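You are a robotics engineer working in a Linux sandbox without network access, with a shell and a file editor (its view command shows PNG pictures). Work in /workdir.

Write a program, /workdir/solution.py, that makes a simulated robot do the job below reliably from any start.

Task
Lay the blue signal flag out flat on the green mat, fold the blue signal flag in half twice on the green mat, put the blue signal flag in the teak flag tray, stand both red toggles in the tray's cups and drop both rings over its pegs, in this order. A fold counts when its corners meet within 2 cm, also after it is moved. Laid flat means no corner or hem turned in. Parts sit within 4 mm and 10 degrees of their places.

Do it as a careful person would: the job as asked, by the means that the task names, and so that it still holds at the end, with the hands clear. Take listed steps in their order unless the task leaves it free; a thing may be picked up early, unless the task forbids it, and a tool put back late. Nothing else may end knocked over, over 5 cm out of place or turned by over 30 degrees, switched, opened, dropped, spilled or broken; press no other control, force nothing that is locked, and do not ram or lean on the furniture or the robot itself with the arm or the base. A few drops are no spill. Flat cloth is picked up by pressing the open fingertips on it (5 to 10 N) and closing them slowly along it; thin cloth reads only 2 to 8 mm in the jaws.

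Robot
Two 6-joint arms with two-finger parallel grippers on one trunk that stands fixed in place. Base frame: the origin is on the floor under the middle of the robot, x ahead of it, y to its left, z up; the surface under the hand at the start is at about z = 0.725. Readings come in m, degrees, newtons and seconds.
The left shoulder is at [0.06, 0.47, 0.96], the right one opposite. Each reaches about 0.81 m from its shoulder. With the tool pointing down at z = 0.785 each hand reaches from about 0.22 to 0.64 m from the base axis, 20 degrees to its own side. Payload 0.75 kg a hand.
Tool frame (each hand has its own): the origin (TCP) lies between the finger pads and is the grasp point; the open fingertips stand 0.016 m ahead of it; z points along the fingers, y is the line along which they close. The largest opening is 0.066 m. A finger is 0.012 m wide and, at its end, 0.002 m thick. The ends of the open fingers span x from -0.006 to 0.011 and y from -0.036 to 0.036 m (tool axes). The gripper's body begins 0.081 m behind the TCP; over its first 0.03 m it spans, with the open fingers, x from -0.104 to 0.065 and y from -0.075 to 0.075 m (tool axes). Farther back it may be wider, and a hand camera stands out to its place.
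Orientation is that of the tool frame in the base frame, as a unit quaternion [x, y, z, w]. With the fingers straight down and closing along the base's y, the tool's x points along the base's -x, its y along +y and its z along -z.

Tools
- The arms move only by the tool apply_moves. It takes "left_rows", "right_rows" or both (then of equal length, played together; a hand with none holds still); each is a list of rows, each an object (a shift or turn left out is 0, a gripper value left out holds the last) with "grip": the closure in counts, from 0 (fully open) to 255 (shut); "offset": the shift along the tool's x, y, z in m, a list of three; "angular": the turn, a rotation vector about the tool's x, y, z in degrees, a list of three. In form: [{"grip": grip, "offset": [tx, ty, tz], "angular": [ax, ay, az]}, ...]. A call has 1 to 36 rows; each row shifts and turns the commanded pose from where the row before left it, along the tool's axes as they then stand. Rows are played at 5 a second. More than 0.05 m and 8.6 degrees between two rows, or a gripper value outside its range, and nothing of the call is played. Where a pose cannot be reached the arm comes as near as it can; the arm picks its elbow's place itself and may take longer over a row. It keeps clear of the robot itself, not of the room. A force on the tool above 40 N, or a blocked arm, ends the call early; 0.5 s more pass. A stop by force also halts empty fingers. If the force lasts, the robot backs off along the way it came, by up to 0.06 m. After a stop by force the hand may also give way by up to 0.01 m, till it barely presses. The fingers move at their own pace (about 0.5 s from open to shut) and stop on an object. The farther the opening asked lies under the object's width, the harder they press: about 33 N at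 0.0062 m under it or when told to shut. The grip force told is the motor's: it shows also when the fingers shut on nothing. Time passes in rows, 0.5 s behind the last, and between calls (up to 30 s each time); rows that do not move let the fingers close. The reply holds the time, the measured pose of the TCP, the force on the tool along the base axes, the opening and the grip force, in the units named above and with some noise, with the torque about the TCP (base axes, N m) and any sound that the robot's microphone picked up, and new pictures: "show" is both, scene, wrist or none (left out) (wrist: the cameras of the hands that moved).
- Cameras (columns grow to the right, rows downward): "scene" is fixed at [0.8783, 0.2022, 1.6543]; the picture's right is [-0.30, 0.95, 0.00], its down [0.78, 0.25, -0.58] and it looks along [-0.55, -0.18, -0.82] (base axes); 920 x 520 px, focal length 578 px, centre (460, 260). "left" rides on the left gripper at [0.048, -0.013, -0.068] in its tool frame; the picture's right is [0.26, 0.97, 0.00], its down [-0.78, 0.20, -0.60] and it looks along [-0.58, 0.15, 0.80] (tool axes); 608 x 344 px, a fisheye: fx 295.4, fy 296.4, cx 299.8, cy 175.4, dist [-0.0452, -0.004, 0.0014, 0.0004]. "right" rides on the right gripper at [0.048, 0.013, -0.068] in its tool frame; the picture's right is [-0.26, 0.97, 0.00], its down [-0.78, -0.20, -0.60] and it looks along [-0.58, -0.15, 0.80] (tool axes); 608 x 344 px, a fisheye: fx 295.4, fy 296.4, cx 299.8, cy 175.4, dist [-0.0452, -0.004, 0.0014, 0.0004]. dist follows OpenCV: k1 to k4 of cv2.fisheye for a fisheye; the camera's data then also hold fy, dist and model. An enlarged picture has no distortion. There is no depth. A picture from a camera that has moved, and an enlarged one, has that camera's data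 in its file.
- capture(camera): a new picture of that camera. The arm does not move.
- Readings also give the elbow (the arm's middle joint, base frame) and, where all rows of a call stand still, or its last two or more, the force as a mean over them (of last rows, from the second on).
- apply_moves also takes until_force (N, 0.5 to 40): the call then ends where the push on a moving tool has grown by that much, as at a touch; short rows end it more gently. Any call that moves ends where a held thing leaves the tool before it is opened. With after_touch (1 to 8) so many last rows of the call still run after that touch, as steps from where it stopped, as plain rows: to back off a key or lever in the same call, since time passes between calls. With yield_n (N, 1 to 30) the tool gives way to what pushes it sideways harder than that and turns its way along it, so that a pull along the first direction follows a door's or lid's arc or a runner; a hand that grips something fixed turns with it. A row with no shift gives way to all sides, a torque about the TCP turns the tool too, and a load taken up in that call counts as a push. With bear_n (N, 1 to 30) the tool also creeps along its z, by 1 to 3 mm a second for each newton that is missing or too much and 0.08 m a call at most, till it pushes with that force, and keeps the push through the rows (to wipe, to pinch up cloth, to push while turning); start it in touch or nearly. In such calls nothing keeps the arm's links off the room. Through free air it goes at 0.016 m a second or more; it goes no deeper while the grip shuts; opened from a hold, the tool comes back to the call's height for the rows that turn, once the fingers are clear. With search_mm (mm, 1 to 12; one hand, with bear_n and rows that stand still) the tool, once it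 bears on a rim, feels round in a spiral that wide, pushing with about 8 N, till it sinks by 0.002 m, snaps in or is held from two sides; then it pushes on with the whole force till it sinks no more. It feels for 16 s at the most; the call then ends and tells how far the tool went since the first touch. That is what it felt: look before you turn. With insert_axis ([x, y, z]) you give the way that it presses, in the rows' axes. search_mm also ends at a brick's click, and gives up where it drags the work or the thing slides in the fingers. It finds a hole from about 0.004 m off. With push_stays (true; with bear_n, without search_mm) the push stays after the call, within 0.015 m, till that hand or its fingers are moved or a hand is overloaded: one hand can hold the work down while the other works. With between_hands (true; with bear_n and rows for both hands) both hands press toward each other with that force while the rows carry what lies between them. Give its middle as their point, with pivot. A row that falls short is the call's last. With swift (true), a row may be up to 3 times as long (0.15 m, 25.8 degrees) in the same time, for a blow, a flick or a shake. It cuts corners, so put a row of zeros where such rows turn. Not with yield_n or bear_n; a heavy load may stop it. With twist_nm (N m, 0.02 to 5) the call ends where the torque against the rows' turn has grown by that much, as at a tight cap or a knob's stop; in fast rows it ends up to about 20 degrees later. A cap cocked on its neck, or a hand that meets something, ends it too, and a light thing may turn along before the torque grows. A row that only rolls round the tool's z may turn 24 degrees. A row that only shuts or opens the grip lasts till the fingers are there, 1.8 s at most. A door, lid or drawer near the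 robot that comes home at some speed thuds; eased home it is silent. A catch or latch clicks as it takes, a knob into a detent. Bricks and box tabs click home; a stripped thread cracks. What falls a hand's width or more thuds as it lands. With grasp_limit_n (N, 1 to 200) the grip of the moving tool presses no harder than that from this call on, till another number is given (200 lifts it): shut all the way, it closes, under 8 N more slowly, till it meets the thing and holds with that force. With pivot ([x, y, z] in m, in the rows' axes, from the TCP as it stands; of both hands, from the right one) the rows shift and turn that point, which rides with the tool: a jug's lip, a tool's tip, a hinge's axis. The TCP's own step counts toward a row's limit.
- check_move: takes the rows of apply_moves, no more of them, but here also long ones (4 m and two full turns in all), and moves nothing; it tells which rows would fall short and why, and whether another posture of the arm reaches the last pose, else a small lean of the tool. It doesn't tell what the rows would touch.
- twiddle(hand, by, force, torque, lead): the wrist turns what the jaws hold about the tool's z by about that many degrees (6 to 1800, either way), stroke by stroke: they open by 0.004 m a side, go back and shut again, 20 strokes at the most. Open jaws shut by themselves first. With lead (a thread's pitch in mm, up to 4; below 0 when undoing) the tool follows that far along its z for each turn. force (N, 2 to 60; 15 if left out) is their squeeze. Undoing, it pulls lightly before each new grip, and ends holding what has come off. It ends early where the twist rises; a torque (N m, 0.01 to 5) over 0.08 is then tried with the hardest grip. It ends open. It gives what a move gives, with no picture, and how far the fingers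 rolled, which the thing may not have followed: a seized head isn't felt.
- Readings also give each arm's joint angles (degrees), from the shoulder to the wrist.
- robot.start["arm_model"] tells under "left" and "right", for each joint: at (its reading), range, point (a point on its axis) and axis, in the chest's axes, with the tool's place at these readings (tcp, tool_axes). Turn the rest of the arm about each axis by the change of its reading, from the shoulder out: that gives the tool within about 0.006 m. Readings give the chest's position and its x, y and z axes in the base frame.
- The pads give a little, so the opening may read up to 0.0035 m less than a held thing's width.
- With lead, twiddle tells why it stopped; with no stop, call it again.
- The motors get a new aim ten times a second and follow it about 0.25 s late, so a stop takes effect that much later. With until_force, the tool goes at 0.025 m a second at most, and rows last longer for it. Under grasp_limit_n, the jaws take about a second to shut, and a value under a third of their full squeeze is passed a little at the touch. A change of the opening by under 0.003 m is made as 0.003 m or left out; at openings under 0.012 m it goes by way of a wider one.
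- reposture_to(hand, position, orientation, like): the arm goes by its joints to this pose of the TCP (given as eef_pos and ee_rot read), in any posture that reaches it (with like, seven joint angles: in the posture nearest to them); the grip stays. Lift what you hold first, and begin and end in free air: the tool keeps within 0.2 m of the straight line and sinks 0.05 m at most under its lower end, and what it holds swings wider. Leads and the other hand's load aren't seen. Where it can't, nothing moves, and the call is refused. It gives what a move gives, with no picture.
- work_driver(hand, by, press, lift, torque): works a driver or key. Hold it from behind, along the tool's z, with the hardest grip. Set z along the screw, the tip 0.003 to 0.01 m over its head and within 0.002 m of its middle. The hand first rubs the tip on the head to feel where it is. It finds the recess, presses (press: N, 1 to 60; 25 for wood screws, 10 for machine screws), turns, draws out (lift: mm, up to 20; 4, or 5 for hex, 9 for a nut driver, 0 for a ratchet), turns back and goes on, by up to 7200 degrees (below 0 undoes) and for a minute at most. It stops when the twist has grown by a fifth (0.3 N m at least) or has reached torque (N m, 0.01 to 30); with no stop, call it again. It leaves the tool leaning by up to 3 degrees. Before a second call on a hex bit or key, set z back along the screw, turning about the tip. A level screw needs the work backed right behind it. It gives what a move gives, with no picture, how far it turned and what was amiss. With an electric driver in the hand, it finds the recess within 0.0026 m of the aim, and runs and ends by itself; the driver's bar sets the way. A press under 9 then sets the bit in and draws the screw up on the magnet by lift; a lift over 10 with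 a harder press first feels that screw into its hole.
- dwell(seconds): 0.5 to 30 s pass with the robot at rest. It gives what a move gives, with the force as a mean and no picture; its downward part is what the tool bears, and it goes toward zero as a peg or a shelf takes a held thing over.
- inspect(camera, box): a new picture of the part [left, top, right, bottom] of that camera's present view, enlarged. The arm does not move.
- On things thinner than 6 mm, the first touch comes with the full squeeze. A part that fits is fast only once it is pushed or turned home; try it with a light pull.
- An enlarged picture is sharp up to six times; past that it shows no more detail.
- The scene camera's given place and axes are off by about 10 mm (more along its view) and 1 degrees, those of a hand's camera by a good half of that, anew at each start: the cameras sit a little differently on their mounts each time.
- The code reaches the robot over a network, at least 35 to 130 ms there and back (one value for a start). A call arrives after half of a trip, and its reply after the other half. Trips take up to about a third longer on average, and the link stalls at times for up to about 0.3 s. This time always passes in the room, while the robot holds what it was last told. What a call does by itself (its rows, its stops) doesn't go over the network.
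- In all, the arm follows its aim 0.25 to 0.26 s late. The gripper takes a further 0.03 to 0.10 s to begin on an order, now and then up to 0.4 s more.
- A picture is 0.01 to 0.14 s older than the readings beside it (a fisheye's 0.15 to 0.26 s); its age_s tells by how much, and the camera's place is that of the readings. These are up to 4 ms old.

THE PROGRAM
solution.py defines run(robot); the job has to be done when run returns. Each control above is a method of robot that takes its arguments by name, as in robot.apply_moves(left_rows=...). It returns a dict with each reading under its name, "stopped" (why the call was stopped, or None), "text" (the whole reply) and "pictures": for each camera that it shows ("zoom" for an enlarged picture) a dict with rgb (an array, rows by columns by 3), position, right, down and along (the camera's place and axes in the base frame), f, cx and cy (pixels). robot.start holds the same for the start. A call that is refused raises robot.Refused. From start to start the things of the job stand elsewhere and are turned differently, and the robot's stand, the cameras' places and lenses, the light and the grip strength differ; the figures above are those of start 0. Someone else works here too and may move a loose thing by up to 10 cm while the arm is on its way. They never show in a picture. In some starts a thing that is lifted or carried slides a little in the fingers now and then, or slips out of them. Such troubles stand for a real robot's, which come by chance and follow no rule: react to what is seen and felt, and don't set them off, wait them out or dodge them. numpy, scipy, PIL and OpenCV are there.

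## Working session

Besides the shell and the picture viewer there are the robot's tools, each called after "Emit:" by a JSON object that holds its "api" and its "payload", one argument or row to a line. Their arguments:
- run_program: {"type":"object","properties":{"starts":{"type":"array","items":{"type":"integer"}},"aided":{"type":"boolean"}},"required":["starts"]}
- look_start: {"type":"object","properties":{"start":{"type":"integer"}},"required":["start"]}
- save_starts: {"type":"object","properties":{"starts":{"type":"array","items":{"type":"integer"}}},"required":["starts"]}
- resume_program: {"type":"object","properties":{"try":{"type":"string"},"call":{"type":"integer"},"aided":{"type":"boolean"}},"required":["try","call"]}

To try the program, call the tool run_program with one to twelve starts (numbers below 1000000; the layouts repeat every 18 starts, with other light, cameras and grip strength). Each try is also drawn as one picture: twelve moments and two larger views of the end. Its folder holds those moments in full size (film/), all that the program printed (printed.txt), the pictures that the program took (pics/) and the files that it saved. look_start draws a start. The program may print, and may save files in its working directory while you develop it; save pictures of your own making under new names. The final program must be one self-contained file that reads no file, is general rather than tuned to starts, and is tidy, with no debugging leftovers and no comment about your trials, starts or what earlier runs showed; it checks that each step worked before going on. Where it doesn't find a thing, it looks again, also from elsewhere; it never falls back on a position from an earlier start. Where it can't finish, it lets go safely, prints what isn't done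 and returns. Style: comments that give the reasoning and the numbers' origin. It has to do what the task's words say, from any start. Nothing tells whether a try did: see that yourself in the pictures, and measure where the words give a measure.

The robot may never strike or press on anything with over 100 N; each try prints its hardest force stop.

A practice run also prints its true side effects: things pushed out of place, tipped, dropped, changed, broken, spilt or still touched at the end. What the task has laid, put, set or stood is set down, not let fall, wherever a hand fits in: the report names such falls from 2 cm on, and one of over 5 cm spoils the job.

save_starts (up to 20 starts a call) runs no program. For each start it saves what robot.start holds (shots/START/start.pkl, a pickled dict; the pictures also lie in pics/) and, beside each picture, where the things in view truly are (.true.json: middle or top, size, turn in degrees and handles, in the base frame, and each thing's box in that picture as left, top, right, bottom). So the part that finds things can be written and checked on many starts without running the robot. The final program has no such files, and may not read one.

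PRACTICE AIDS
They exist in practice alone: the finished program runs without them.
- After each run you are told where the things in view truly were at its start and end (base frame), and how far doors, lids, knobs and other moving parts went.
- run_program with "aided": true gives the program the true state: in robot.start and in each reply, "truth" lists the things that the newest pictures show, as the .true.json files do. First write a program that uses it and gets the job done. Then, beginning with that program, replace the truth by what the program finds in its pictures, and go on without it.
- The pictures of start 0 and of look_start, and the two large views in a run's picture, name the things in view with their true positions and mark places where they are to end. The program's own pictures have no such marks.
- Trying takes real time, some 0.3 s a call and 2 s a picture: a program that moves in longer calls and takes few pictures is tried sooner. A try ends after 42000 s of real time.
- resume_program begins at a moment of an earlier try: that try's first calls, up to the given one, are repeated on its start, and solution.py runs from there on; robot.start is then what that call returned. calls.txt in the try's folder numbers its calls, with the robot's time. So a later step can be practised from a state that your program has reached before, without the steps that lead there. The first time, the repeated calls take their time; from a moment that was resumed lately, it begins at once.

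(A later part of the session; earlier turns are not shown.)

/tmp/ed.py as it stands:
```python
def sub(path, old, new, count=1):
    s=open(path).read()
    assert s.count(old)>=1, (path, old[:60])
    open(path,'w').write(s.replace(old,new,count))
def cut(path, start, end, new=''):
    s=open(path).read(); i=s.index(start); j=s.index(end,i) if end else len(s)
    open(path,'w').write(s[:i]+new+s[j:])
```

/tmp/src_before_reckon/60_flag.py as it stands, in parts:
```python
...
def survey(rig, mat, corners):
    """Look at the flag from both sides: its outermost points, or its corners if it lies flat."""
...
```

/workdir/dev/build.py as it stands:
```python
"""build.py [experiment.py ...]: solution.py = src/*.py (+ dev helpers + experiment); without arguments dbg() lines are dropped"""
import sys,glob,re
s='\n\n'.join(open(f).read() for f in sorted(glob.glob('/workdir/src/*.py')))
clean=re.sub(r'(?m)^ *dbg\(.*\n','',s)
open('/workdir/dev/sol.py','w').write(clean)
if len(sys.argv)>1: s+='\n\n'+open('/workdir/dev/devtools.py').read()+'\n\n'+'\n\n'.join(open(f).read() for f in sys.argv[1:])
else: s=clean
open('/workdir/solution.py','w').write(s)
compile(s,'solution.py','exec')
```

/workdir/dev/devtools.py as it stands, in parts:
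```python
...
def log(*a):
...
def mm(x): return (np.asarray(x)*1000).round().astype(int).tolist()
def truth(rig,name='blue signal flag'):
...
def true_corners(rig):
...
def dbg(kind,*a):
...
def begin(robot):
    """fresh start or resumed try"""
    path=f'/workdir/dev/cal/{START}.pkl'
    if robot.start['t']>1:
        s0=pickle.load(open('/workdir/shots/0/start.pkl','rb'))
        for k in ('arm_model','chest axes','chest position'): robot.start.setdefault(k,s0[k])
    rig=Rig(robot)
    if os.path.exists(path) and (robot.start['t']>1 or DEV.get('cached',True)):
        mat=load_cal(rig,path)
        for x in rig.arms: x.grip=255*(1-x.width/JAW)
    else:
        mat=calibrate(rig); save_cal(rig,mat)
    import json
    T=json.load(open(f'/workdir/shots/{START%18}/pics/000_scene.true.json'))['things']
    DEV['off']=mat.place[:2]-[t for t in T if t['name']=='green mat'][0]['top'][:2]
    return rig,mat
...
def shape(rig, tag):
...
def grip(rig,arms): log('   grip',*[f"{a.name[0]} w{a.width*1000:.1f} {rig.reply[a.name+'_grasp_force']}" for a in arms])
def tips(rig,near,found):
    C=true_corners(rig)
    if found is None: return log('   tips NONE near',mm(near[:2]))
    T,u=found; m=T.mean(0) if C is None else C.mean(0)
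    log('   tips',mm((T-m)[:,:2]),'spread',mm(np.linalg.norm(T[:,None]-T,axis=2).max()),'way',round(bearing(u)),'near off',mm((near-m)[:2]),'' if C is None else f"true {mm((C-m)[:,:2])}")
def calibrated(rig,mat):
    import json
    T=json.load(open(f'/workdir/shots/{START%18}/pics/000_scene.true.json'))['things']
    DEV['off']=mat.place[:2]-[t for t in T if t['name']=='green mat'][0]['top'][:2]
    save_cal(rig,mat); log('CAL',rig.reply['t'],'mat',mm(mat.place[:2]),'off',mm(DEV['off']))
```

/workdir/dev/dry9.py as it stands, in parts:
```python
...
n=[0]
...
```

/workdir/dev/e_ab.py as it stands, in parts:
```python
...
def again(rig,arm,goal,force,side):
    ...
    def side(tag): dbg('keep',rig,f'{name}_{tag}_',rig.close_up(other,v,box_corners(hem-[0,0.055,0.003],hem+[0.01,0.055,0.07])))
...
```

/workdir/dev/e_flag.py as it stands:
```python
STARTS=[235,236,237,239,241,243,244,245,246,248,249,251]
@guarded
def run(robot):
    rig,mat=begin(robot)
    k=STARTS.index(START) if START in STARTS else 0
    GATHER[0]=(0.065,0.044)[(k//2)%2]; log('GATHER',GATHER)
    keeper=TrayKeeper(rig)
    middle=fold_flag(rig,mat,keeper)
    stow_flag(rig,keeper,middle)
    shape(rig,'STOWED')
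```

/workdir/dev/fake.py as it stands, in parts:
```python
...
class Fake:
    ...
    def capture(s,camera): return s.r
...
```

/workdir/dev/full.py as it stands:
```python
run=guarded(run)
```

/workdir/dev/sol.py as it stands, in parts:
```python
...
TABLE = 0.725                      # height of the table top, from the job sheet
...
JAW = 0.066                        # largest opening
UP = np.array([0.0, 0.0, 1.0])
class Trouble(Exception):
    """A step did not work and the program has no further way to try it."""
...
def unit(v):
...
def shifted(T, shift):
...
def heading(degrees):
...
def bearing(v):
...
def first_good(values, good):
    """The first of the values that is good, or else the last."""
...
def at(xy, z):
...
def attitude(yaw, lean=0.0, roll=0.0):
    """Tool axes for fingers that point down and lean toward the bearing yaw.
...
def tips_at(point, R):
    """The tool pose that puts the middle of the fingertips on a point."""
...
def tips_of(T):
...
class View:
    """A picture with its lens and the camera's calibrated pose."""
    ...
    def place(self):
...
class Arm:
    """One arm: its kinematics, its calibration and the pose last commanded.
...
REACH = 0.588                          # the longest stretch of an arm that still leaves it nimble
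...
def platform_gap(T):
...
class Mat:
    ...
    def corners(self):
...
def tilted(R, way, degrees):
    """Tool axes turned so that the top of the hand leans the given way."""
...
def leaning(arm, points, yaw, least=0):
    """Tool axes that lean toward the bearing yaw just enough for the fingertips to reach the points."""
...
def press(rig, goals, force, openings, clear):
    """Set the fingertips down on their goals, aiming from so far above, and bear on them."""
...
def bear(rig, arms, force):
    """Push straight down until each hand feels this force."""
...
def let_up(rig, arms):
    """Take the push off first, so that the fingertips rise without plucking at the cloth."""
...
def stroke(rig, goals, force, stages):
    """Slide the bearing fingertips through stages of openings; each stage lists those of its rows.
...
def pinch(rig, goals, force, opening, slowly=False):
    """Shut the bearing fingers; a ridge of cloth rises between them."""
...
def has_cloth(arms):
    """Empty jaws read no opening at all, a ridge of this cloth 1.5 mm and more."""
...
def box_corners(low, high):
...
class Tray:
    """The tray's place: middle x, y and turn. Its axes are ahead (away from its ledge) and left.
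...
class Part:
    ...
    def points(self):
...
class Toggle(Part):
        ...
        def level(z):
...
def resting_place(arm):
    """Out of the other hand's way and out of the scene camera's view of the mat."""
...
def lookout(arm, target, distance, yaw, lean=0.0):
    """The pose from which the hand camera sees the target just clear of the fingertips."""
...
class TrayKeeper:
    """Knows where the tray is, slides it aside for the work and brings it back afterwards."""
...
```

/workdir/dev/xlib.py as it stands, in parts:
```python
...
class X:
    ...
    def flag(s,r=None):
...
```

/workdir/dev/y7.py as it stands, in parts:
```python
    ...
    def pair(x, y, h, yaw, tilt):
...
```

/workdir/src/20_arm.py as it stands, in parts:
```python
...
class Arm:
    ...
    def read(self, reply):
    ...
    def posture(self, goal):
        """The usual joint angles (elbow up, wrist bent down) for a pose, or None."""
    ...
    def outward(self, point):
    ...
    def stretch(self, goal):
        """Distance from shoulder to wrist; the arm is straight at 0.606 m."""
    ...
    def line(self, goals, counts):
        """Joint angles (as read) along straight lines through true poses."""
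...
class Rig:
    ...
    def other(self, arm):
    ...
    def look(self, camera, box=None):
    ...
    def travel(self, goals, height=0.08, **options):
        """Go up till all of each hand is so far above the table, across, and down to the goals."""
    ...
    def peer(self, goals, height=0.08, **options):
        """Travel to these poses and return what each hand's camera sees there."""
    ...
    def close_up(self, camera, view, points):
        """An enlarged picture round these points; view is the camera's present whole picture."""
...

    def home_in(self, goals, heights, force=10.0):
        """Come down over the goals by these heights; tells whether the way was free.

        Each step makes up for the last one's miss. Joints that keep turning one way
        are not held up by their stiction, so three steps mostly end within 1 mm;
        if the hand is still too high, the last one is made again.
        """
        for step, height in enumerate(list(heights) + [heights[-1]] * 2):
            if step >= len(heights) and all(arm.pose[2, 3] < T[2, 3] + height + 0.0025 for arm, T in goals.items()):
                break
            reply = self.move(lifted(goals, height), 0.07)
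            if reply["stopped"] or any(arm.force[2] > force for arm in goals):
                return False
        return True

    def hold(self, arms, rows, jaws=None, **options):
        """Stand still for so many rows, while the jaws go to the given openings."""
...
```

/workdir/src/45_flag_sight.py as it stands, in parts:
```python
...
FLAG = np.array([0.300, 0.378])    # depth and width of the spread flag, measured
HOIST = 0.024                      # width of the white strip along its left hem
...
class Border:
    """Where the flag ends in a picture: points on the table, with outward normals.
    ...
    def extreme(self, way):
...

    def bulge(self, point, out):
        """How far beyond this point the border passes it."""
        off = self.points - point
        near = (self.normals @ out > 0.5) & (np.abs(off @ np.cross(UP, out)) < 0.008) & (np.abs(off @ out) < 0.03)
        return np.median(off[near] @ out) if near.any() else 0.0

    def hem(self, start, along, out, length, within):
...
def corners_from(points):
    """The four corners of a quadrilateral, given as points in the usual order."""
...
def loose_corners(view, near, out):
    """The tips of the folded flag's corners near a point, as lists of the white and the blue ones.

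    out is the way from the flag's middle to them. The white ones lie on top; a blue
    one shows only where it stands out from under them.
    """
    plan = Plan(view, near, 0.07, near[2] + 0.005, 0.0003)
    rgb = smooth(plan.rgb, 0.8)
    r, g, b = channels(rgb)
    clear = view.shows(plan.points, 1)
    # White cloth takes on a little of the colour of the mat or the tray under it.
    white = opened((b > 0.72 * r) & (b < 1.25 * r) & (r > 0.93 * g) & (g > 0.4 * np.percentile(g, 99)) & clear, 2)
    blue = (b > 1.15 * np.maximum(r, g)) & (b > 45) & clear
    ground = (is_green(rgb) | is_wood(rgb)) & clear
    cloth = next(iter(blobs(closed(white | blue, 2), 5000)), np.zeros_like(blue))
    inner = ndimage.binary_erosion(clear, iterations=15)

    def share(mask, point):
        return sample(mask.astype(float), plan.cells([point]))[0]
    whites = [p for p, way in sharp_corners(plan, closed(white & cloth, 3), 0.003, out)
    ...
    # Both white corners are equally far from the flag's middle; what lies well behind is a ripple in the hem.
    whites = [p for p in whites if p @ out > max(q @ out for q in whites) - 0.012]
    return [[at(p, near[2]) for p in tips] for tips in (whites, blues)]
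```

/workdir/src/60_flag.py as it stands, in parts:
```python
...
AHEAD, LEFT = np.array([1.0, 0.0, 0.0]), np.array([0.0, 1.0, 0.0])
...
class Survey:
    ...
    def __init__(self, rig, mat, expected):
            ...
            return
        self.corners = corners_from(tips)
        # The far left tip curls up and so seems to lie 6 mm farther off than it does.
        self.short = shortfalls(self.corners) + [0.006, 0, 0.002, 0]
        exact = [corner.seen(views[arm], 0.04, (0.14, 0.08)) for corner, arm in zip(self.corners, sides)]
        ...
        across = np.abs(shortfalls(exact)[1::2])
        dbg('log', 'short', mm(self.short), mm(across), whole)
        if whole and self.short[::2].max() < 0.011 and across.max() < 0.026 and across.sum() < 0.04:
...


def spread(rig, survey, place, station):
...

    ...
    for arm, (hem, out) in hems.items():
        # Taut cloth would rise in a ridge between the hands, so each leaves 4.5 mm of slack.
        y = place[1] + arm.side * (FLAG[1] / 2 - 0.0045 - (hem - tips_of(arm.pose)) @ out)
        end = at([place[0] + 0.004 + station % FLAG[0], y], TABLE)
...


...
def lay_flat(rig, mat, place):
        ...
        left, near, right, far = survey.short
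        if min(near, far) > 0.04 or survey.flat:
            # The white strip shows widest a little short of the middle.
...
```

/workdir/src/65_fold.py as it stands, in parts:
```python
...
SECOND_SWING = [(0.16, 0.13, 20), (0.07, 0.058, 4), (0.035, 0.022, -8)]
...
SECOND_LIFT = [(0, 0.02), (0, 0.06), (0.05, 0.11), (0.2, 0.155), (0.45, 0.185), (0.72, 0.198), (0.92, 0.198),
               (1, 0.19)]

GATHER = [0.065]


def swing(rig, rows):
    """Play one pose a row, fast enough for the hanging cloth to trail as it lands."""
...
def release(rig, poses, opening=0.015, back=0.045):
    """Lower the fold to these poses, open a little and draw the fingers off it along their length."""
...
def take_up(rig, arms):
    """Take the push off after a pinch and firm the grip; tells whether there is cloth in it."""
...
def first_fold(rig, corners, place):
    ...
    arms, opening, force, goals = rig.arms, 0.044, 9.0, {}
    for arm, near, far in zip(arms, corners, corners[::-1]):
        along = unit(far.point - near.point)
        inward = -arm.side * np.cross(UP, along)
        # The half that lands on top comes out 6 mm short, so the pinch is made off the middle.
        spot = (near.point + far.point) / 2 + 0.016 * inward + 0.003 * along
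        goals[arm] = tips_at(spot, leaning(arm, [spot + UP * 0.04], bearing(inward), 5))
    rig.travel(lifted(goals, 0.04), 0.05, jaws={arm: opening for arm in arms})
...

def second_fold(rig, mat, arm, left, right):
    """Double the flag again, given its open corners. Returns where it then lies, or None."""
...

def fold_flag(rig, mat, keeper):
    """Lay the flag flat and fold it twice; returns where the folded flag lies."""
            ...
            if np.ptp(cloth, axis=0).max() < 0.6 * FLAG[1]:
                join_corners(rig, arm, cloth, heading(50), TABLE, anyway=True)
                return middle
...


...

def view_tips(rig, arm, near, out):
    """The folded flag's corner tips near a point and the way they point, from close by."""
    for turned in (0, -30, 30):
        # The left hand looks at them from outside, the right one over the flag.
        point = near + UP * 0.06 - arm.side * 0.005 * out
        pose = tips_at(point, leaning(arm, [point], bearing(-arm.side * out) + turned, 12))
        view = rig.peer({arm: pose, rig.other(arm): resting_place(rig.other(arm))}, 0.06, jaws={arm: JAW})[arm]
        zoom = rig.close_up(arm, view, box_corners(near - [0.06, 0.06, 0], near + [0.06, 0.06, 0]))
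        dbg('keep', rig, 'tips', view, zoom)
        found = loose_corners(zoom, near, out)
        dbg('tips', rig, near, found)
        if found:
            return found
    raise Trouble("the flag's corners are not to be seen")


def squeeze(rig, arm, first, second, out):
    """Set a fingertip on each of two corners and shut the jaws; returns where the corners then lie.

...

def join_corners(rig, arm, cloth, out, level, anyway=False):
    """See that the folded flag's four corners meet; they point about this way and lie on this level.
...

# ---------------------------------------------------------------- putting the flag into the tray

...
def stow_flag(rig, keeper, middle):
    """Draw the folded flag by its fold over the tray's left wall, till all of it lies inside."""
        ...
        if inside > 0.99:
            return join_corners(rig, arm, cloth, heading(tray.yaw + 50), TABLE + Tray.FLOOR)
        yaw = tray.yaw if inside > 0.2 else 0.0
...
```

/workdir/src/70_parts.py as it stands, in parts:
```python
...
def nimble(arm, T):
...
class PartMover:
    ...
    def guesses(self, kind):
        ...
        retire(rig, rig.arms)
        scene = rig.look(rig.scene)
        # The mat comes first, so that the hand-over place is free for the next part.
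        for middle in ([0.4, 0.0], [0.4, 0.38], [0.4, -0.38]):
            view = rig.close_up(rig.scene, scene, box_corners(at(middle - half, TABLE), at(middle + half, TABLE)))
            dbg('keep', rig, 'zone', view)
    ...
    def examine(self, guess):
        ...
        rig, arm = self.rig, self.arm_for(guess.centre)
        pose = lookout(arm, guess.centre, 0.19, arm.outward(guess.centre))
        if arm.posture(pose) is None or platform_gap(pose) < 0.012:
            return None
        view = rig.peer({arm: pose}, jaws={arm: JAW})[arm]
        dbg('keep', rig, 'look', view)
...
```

```bash
cd /workdir && cp -r src src_old7 && grep -n "def box_corners" -A6 src/*.py && python3 - <<'EOF'
exec(open('/tmp/ed.py').read())
# ---- sight
p='src/45_flag_sight.py'
sub(p,'''    def bulge(self, point, out):
        """How far beyond this point the border passes it."""
        off = self.points - point
        near = (self.normals @ out > 0.5) & (np.abs(off @ np.cross(UP, out)) < 0.008) & (np.abs(off @ out) < 0.03)
        return np.median(off[near] @ out) if near.any() else 0.0
''','''    def bulge(self, point, out, aside=0.008):
        """How far beyond this point the border passes it, judged from so far to either side."""
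        beyond, beside = (self.points - point) @ out, (self.points - point) @ np.cross(UP, out)
        near = (self.normals @ out > 0.5) & (np.abs(beside) < aside) & (np.abs(beyond) < 0.03)
        return np.median(beyond[near]) if near.any() else 0.0
''')
sub(p,'''    whites = [p for p in whites if p @ out > max(q @ out for q in whites) - 0.012]
''','''    whites = [p for p in whites if p @ out > max(q @ out for q in whites) - 0.012]
    if not whites and (white & cloth).any():
        # A tip that has been pressed blunt is still the white that lies farthest out.
        whites = [max(plan.points[white & cloth][::5], key=lambda p: p @ out)]
''')
# ---- rig
p='src/20_arm.py'
sub(p,'''    def home_in(self''','''    def overhead(self, middle, half):
        """The scene camera's enlarged picture of the table so far round this middle."""
        whole = View(self.robot.start["pictures"]["scene"], self.scene)
        low, high = at(middle, TABLE) - at(half, 0), at(middle, TABLE) + at(half, 0)
        return self.close_up(self.scene, whole, box_corners(low, high))

    def home_in(self''')
p='src/70_parts.py'
sub(p,'''        scene = rig.look(rig.scene)
        # The mat comes first''','''        # The mat comes first''')
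sub(p,'''rig.close_up(rig.scene, scene, box_corners(at(middle - half, TABLE), at(middle + half, TABLE)))''','''rig.overhead(middle, half)''')
sub(p,'''        pose = lookout(arm, guess.centre, 0.19, arm.outward(guess.centre))
        if arm.posture(pose) is None or platform_gap(pose) < 0.012:
            return None
''','''        poses = (lookout(arm, guess.centre, 0.19, arm.outward(guess.centre) + turned, lean)
                 for lean in (0, -20) for turned in (0, -40, 40))
        pose = next((T for T in poses if nimble(arm, T)), None)
        if pose is None:
            return None
''')
# ---- lay flat
p='src/60_flag.py'
sub(p,'''        self.corners = corners_from(tips)
''','''        self.corners = corners_from(tips)
        self.width = sum(border.extreme(arm.side * LEFT)[1] * arm.side for arm, border in self.borders.items())
''')
sub(p,"if min(near, far) > 0.04 or survey.flat:","if survey.width < FLAG[1] - 0.04 or survey.flat:")
sub(p,"so each leaves 4.5 mm of slack.","so each leaves 5 mm of slack.")
sub(p,"FLAG[1] / 2 - 0.0045 -","FLAG[1] / 2 - 0.005 -")
sub(p,"dbg('log', 'short', mm(self.short), mm(across), whole)","dbg('log', 'short', mm(self.short), mm(across), whole, 'width', mm(self.width))")
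# ---- folds
p='src/65_fold.py'
sub(p,'''GATHER = [0.065]


''','')
sub(p,'''    for arm, near, far in zip(arms, corners, corners[::-1]):
        along = unit(far.point - near.point)
        inward = -arm.side * np.cross(UP, along)
        # The half that lands on top comes out 6 mm short, so the pinch is made off the middle.
        spot = (near.point + far.point) / 2 + 0.016 * inward + 0.003 * along
''','''    # The pinches are made a little beyond the middle, by as much as brings the corners level in the
    # end: the far left one curls up and so falls short, the far right one is drawn out under the rest.
    for arm, near, far, beyond in zip(arms, corners, corners[::-1], (0.001, 0.007)):
        along, length = unit(far.point - near.point), np.linalg.norm(far.point - near.point)
        inward = -arm.side * np.cross(UP, along)
        spot = near.point + (min(length, FLAG[0]) / 2 + beyond) * along + 0.016 * inward
''')
cut(p,'def second_fold(','def fold_flag(','''def middle_line(rig, spot, left, width):
    """How far to the left of this spot the scene camera sees the middle of the flag, now about so wide."""
    half = np.array([0.08, 0.23])
    view = rig.overhead(spot, half)
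    dbg('keep', rig, 'mid', view)
    border = Border(view, spot, half, 0.0007)
    return (border.bulge(spot + (width / 2 - HOIST) * left, left, 0.025)
            - border.bulge(spot - width / 2 * left, -left, 0.025)) / 2


def set_astride(rig, arm, goal, force, opening):
    """Bear on the flag with the fingertips within 2 mm of their goal across it, for that counts twice."""
    aim = goal
    for attempt in range(3):
        press(rig, {arm: aim}, force, {arm: opening}, 0.012)
        miss = (tips_of(arm.pose) - tips_of(goal)) * [1, 1, 0]
        dbg('aim2', rig, arm, goal)
        if abs(miss[1]) < 0.002 or attempt == 2:
            return
        aim = shifted(aim, -0.6 * miss)
        let_up(rig, [arm])


def pinch_middle(rig, arm, spot, R):
    """Pinch up both layers of the doubled flag at this spot on its middle line.

    A pinch that is thin or has drawn in more of one half is smoothed out and made again.
    """
    opening, force, left = JAW - 0.001, 10.0, R[:, 1]
    # The scene camera's own error drops out of the difference.
    zero = middle_line(rig, spot, left, FLAG[1])
    for attempt in range(7):
        goal = tips_at(spot, R)
        set_astride(rig, arm, goal, force, opening)
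        pinch(rig, {arm: goal}, force, opening, slowly=True)
        dbg('grip', rig, [arm])
        take_up(rig, [arm])
        off = middle_line(rig, at(tips_of(arm.pose), TABLE), left, FLAG[1] - opening) - zero
        dbg('clamp', rig, arm, off, zero)
        # Both layers read 2.1 mm and more in the jaws. The demands ease as the attempts go by.
        if attempt >= LEAST[0] and arm.width > 0.00205 - 0.0001 * (attempt // 4) and abs(off) < 0.003 + 0.0005 * attempt or attempt == 6:
            return
        rig.hold([arm], 1, grasp_limit_n=200)
        bear(rig, [arm], force)
        stroke(rig, {arm: goal}, force, {arm: [[0.015], [0.03], [0.048], [opening, opening]]})
        let_up(rig, [arm])
        dbg('pairs', rig, 'reopen')
        spot = spot + (middle_line(rig, spot, left, FLAG[1]) - zero) * left


LEAST = [0]


def second_fold(rig, mat, arm, left, right):
    """Double the flag again, given its open corners. Returns where it then lies, or None."""
    yaw = bearing(left - right) - 90
    # The pinch is near the middle of the doubled flag's depth, so that it hangs straight.
    spot = (left + right) / 2 - 0.06 * heading(yaw) + 0.001 * LEFT
    R = leaning(arm, [spot + UP * 0.05], yaw)
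    rig.travel({arm: tips_at(spot + UP * 0.05, R), rig.other(arm): resting_place(rig.other(arm))}, 0.07,
               jaws={arm: JAW - 0.001})
    pinch_middle(rig, arm, spot, R)
    taken, lean = tips_of(arm.pose), np.degrees(np.arccos(-R[2, 2]))

    def hand(xy, height, tilt, askew=0.0):
        def pose(give):
            R = tilted(attitude(askew * yaw, askew * lean), -LEFT, tilt - arm.side * give)
            return tips_at(at(xy, TABLE + height), R)
        return pose(first_good(range(0, 50, 2), lambda give: arm.stretch(pose(give)) < REACH - 0.01))

    # The fold is laid down well on the mat, where this arm reaches both ends of the 0.275 m swing.
    end = at([max(0.365, mat.place[0] - 0.085), -0.05 if arm is rig.left else -0.15], TABLE)
    rows = [hand(taken + share * (end + 0.275 * LEFT - taken), height, share * 30, 1 - share)
            for share, height in SECOND_LIFT]
    rows += [hand(end + way * LEFT, height, tilt) for way, height, tilt in SECOND_SWING]
    # Given time, the hanging layers would sag apart; so lift and swing are one motion.
    if has_cloth([arm]):
        swing(rig, {arm: rows})
    if not has_cloth([arm]):
        release(rig, {arm: shifted(arm.pose, UP * 0.01)})
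        return None
    release(rig, {arm: hand(end, 0.008, -22)})
    dbg('shape', rig, 'FOLD2')
    return end + 0.075 * LEFT


''')
sub(p,"join_corners(rig, arm, cloth, heading(50), TABLE, anyway=True)","join_corners(rig, cloth, heading(42), TABLE, anyway=True)")
sub(p,"return join_corners(rig, arm, cloth, heading(tray.yaw + 50), TABLE + Tray.FLOOR)","return join_corners(rig, cloth, heading(tray.yaw + 42), TABLE + Tray.FLOOR)")
cut(p,'def view_tips(','def squeeze(','''def view_tips(rig, arm, near, out):
    """The white and the blue tips of the folded flag's corners near a point, from close by."""
    for turned in (0, -30, 30):
        # The left hand looks at them from outside, the right one over the flag.
        point = near + UP * 0.06 - arm.side * 0.005 * out
        pose = tips_at(point, leaning(arm, [point], bearing(-arm.side * out) + turned, 12))
        view = rig.peer({arm: pose, rig.other(arm): resting_place(rig.other(arm))}, 0.06,
                        jaws={arm: JAW})[arm]
        zoom = rig.close_up(arm, view, box_corners(near - [0.06, 0.06, 0], near + [0.06, 0.06, 0]))
        dbg('keep', rig, 'tips', view, zoom)
        whites, blues = loose_corners(zoom, near, out)
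        dbg('tips', rig, near, whites, blues)
        if whites:
            return whites, blues
    raise Trouble("the flag's corners are not to be seen")


''')
cut(p,'def join_corners(','# ---------------------------------------------------------------- putting the flag','''def join_corners(rig, cloth, out, level, anyway=False):
    """See that the folded flag's four corners meet; they point about this way and lie on this level.

    With anyway they are squeezed at least once, for a tip may lie hidden under the white strip.
    """
    near, aside = at(cloth[np.argmax(cloth @ out)], level), np.cross(UP, out)
    for attempt in range(4):
        # The left hand works square to its arm here, so it gains no reach by leaning.
        outside = tips_at(near + 0.02 * out + UP * 0.04, attitude(bearing(-out) - 20, 10))
        arm = rig.left if rig.left.stretch(outside) < REACH - 0.008 else rig.right
        whites, blues = view_tips(rig, arm, near, out)
        lead = max(whites, key=lambda tip: tip @ out)
        # A squeeze leaves no corner far off, but it raises ripples that look like tips.
        tips = [tip for tip in whites + blues if attempt == 0 or np.linalg.norm(tip - lead) < 0.035]
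        spread = max(np.linalg.norm(a - b) for a in tips for b in tips)
        if anyway and attempt == 0:
            tips.append(lead + 0.018 * aside - 0.006 * out)
        # The curled tips stand up to 14 mm above the lowest, which leaves as much of the 20 mm allowed.
        elif spread < 0.014:
            return
        # A squeeze helps corners that lie side by side, not those that lie one behind the other.
        pairs = [(a, b) for a, b in itertools.combinations(tips, 2)
                 if abs((a - b) @ aside) > max(0.8 * abs((a - b) @ out), 0.009)]
        if not pairs or attempt == 3:
            break
        near = squeeze(rig, arm, *max(pairs, key=lambda pair: abs((pair[0] - pair[1]) @ aside)), out)
    # A raised tip seems up to 5 mm farther off than it is.
    if spread > 0.025:
        dbg('log', 'WOULD GIVE UP', mm(spread))
        dbg('keep', rig, 'none'); return
        raise Trouble("the flag's corners do not meet")


''')
p='dev/devtools.py'
cut(p,'def tips(','def calibrated(','''def tips(rig,near,W,B):
    C=true_corners(rig); T=np.array(W+B)
    if not len(T): return log('   tips NONE near',mm(near[:2]))
    m=T.mean(0) if C is None else C.mean(0)
    log('   tips W',mm([(p-m)[:2] for p in W]),'B',mm([(p-m)[:2] for p in B]),'spread',mm(np.linalg.norm(T[:,None]-T,axis=2).max()),'near off',mm((near-m)[:2]),'' if C is None else f"true {mm((C-m)[:,:2])}")
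def clamp(rig,arm,off,zero):
    C=true_corners(rig); p=tips_of(arm.pose)
    log(f"K {arm.name[0]} t{rig.reply['t']:.0f} w {arm.width*1000:.1f} off {off*1000:.1f} zero {zero*1000:.1f} at {mm(p-TABLE*UP)}",'' if C is None else f"true {(C[:,1].mean()-p[1])*1000:.1f} C {mm(C-at(p,TABLE))} top {truth(rig)[0]['top_z']}".replace(', ',','))
''')
open('dev/e_flag.py','w').write('''@guarded
def run(robot):
    rig,mat=begin(robot)
    LEAST[0]=2
    keeper=TrayKeeper(rig)
    middle=fold_flag(rig,mat,keeper)
    stow_flag(rig,keeper,middle)
    shape(rig,'STOWED')
''')
EOF
diff <(sed -n '/^def second_fold/,/^def fold_flag/p' src_old6/65_fold.py) /dev/null | tail -22; cat dev/dry9.py
```

```text
src/46_tray_sight.py:38:def box_corners(low, high):
src/46_tray_sight.py-39-    return np.array(list(itertools.product(*zip(low, high))), float)
src/46_tray_sight.py-40-
src/46_tray_sight.py-41-
src/46_tray_sight.py-42-class Tray:
src/46_tray_sight.py-43-    """The tray's place: middle x, y and turn. Its axes are ahead (away from its ledge) and left.
src/46_tray_sight.py-44-
<         def pose(give):
<             R = tilted(attitude(askew * yaw, askew * lean), -LEFT, tilt - arm.side * give)
<             return tips_at(at(xy, TABLE + height), R)
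<         return pose(first_good(range(0, 50, 2), lambda give: arm.stretch(pose(give)) < REACH - 0.01))
< 
<     # The fold is laid down where this arm reaches both ends of the 0.275 m swing.
<     end = np.array([mat.place[0] - 0.03, -0.05 if arm is rig.left else -0.15, TABLE])
<     rows = [hand(taken + share * (end + 0.275 * LEFT - taken), height, share * 30, 1 - share)
<             for share, height in SECOND_LIFT]
<     rows += [hand(end + way * LEFT, height, tilt) for way, height, tilt in SECOND_SWING]
<     # Given time, the hanging layers would sag apart; so lift and swing are one motion.
<     if take_up(rig, [arm]):
<         swing(rig, {arm: rows})
<     if not has_cloth([arm]):
<         release(rig, {arm: shifted(arm.pose, UP * 0.01)})
<         return None
<     release(rig, {arm: hand(end, 0.008, -22)})
<     dbg('shape', rig, 'FOLD2')
<     return end + 0.075 * LEFT
< 
< 
< def fold_flag(rig, mat, keeper):
import sys,os; st=int(sys.argv[1]); d=f'/tmp/fake_start{st}'; os.makedirs(d,exist_ok=True); os.chdir(d); sys.path[:0]=['/workdir','/workdir/dev']
import solution as S, numpy as np, pickle
from fake import Fake
f=Fake(st%18); f.S=S; f.arms={h:S.Arm(h,f.start) for h in('left','right')}
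for a in f.arms.values(): a.felt=0
f.start['stopped']=f.r['stopped']=None
S.STIFFNESS=S.STIFFNESS*1e4; S.STICTION=S.STICTION*1e-3; S.bear=lambda *a:None
mx,my=[t for t in f.start['truth'] if t['name']=='green mat'][0]['top'][:2]
S.calibrate=lambda rig:S.Mat(mx,my,0); S.calibrated=lambda *a:None
class B:
    def bulge(s,p,o): return 0.003
seq=iter([[0,.13,0,.18],[.03,.01,.02,.01],[0.005,.01,.06,.01],[0,.01,0,.04],[0,.04,0,.01],None])
class Sv:
    def __init__(s,rig,mat,exp):
        S.view_sides(rig,exp); sh=next(seq); s.flat=sh is None; s.short=np.array(sh or [0,0,0,0.]); s.borders={a:B() for a in rig.arms}
        P=np.array([c.point for c in S.flat_corners(S.choose_place(rig,mat))])
        if s.short[1]>0.1: P=np.array([[-.133,.122,0],[-.142,-.132,0],[.158,-.124,0],[.162,.071,0]])+[mx,my,.725]
        else: P[3,0]-=s.short[0]; P[2,0]-=s.short[2]; P[3,1]-=s.short[3]; P[0,1]-=s.short[1]
        s.corners=S.corners_from(P)
S.Survey=Sv
class K:
    def __init__(s,r): s.tray=S.Tray([0.4,my-0.42,0.2])
    def find(s): return s.tray
    def make_room(s,*a): pass
    def put_back(s): pass
S.TrayKeeper=K; S.PartMover.stow=lambda *a:None
S.Corner.seen=lambda s,*a,**k:s
ff=S.folded_flag
def folded(rig,m):
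    try: ff(rig,m)
    except S.Trouble: pass
    return np.array([[m[0]+a,m[1]+b,0.737] for a in np.arange(-.07,.07,.005) for b in np.arange(-.07,.075,.005)])
S.folded_flag=folded
n=[0]
def lc(v,near,out):
    n[0]+=1; d=[.02,.012,.009,.004,.01,.004][n[0]-1]; t=np.cross(S.UP,S.heading(62)); return np.array([near+t*d,near-t*d]),S.heading(62)
S.loose_corners=lc
S.Arm.width=property(lambda s:0.002,lambda s,v:None)
S.shape=S.pinched=S.pairs=lambda *a:None
gaps=[]
play=S.Rig.play
def pl(s,c,*a,**k):
    for i in range(len(next(iter(c.values())))):
        P={x:(x.chain(c[x][i])[0] if x in c else x.pose) for x in s.arms}
        g=(min(S.platform_gap(T) for T in P.values()),S.hand_gap(*P.values()),min(S.apply(T,S.BODY_POINTS)[:,2].min() for T in P.values())-.725)
        if g[0]<0.008 or g[1]<0.015 or g[2]<0.015: S.log('   CLOSE',S.mm(g),[S.mm(S.tips_of(T)) for T in P.values()],sys._getframe(3).f_code.co_name,sys._getframe(2).f_code.co_name)
    return play(s,c,*a,**k)
S.Rig.play=pl
S.run(f); print(st,mx,my,f.r['t']); print(''.join(l for l in open('log.txt') if not l.startswith(('Q ','P ','S ','PINCH','     stroke','   V','   aim','   tips','   grip','   folded','   bundle'))))
```

```bash
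cd /workdir && python3 - <<'EOF'
exec(open('/tmp/ed.py').read())
p='dev/dry9.py'
sub(p,"def bulge(s,p,o): return 0.003","def bulge(s,p,o,a=0): return 0.003")
sub(p,"s.corners=S.corners_from(P)","s.corners=S.corners_from(P); s.width=0.25 if s.short[1]>0.1 else 0.37")
sub(p,"return np.array([near+t*d,near-t*d]),S.heading(62)","return [near+t*d],[near-t*d]")
sub(p,"S.Arm.width=property(lambda s:0.002,lambda s,v:None)","S.Arm.width=property(lambda s:0.0022,lambda s,v:None); offs=iter([0,.008,0.003,0.0]+[0]*20); S.middle_line=lambda *a:next(offs); S.clamp=lambda *a:None")
sub(p,"d=[.02,.012,.009,.004,.01,.004][n[0]-1]","d=[.02,.012,.009,.004,.01,.004,.004,.004][n[0]-1]")
sub('dev/devtools.py',"        for k in ('arm_model','chest axes','chest position'): robot.start.setdefault(k,s0[k])\n","        for k in ('arm_model','chest axes','chest position'): robot.start.setdefault(k,s0[k])\n        if 'scene' not in robot.start.setdefault('pictures',{}): robot.start['pictures']['scene']=robot.capture(camera='scene')['pictures']['scene']\n")
EOF
python3 dev/build.py dev/full.py && python3 dev/lint.py | tail -20; for l in 0 1 12 14; do python3 dev/dry9.py $l 2>&1 | cut -c1-150 | tail -22; done
```

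```text
All done.
0 0.415 0.005 204.59999999999715
   squeeze 65 out 42 yaw 61 lean 10
   squeeze 30 out 42 yaw 62 lean 14
   squeeze 26 out 42 yaw 62 lean 16
   squeeze 26 out 53 yaw 62 lean 10

All done.
1 0.465 -0.045 204.99999999999713
   squeeze 65 out 42 yaw 61 lean 12
   squeeze 30 out 42 yaw 62 lean 16
   squeeze 26 out 42 yaw 62 lean 18
   squeeze 26 out 53 yaw 62 lean 10

All done.
12 0.415 0.105 210.39999999999682
   squeeze 65 out 42 yaw -119 lean 10
   squeeze 30 out 42 yaw -118 lean 10
   squeeze 26 out 42 yaw -118 lean 10
   squeeze 26 out 53 yaw 62 lean 10

All done.
14 0.465 -0.095 205.3999999999971
   squeeze 65 out 42 yaw 61 lean 12
   squeeze 30 out 42 yaw 62 lean 16
   squeeze 26 out 42 yaw 62 lean 18
   squeeze 26 out 53 yaw 62 lean 10
```

```bash
cd /workdir && python3 dev/build.py dev/e_flag.py
```

```text
(no output)
```

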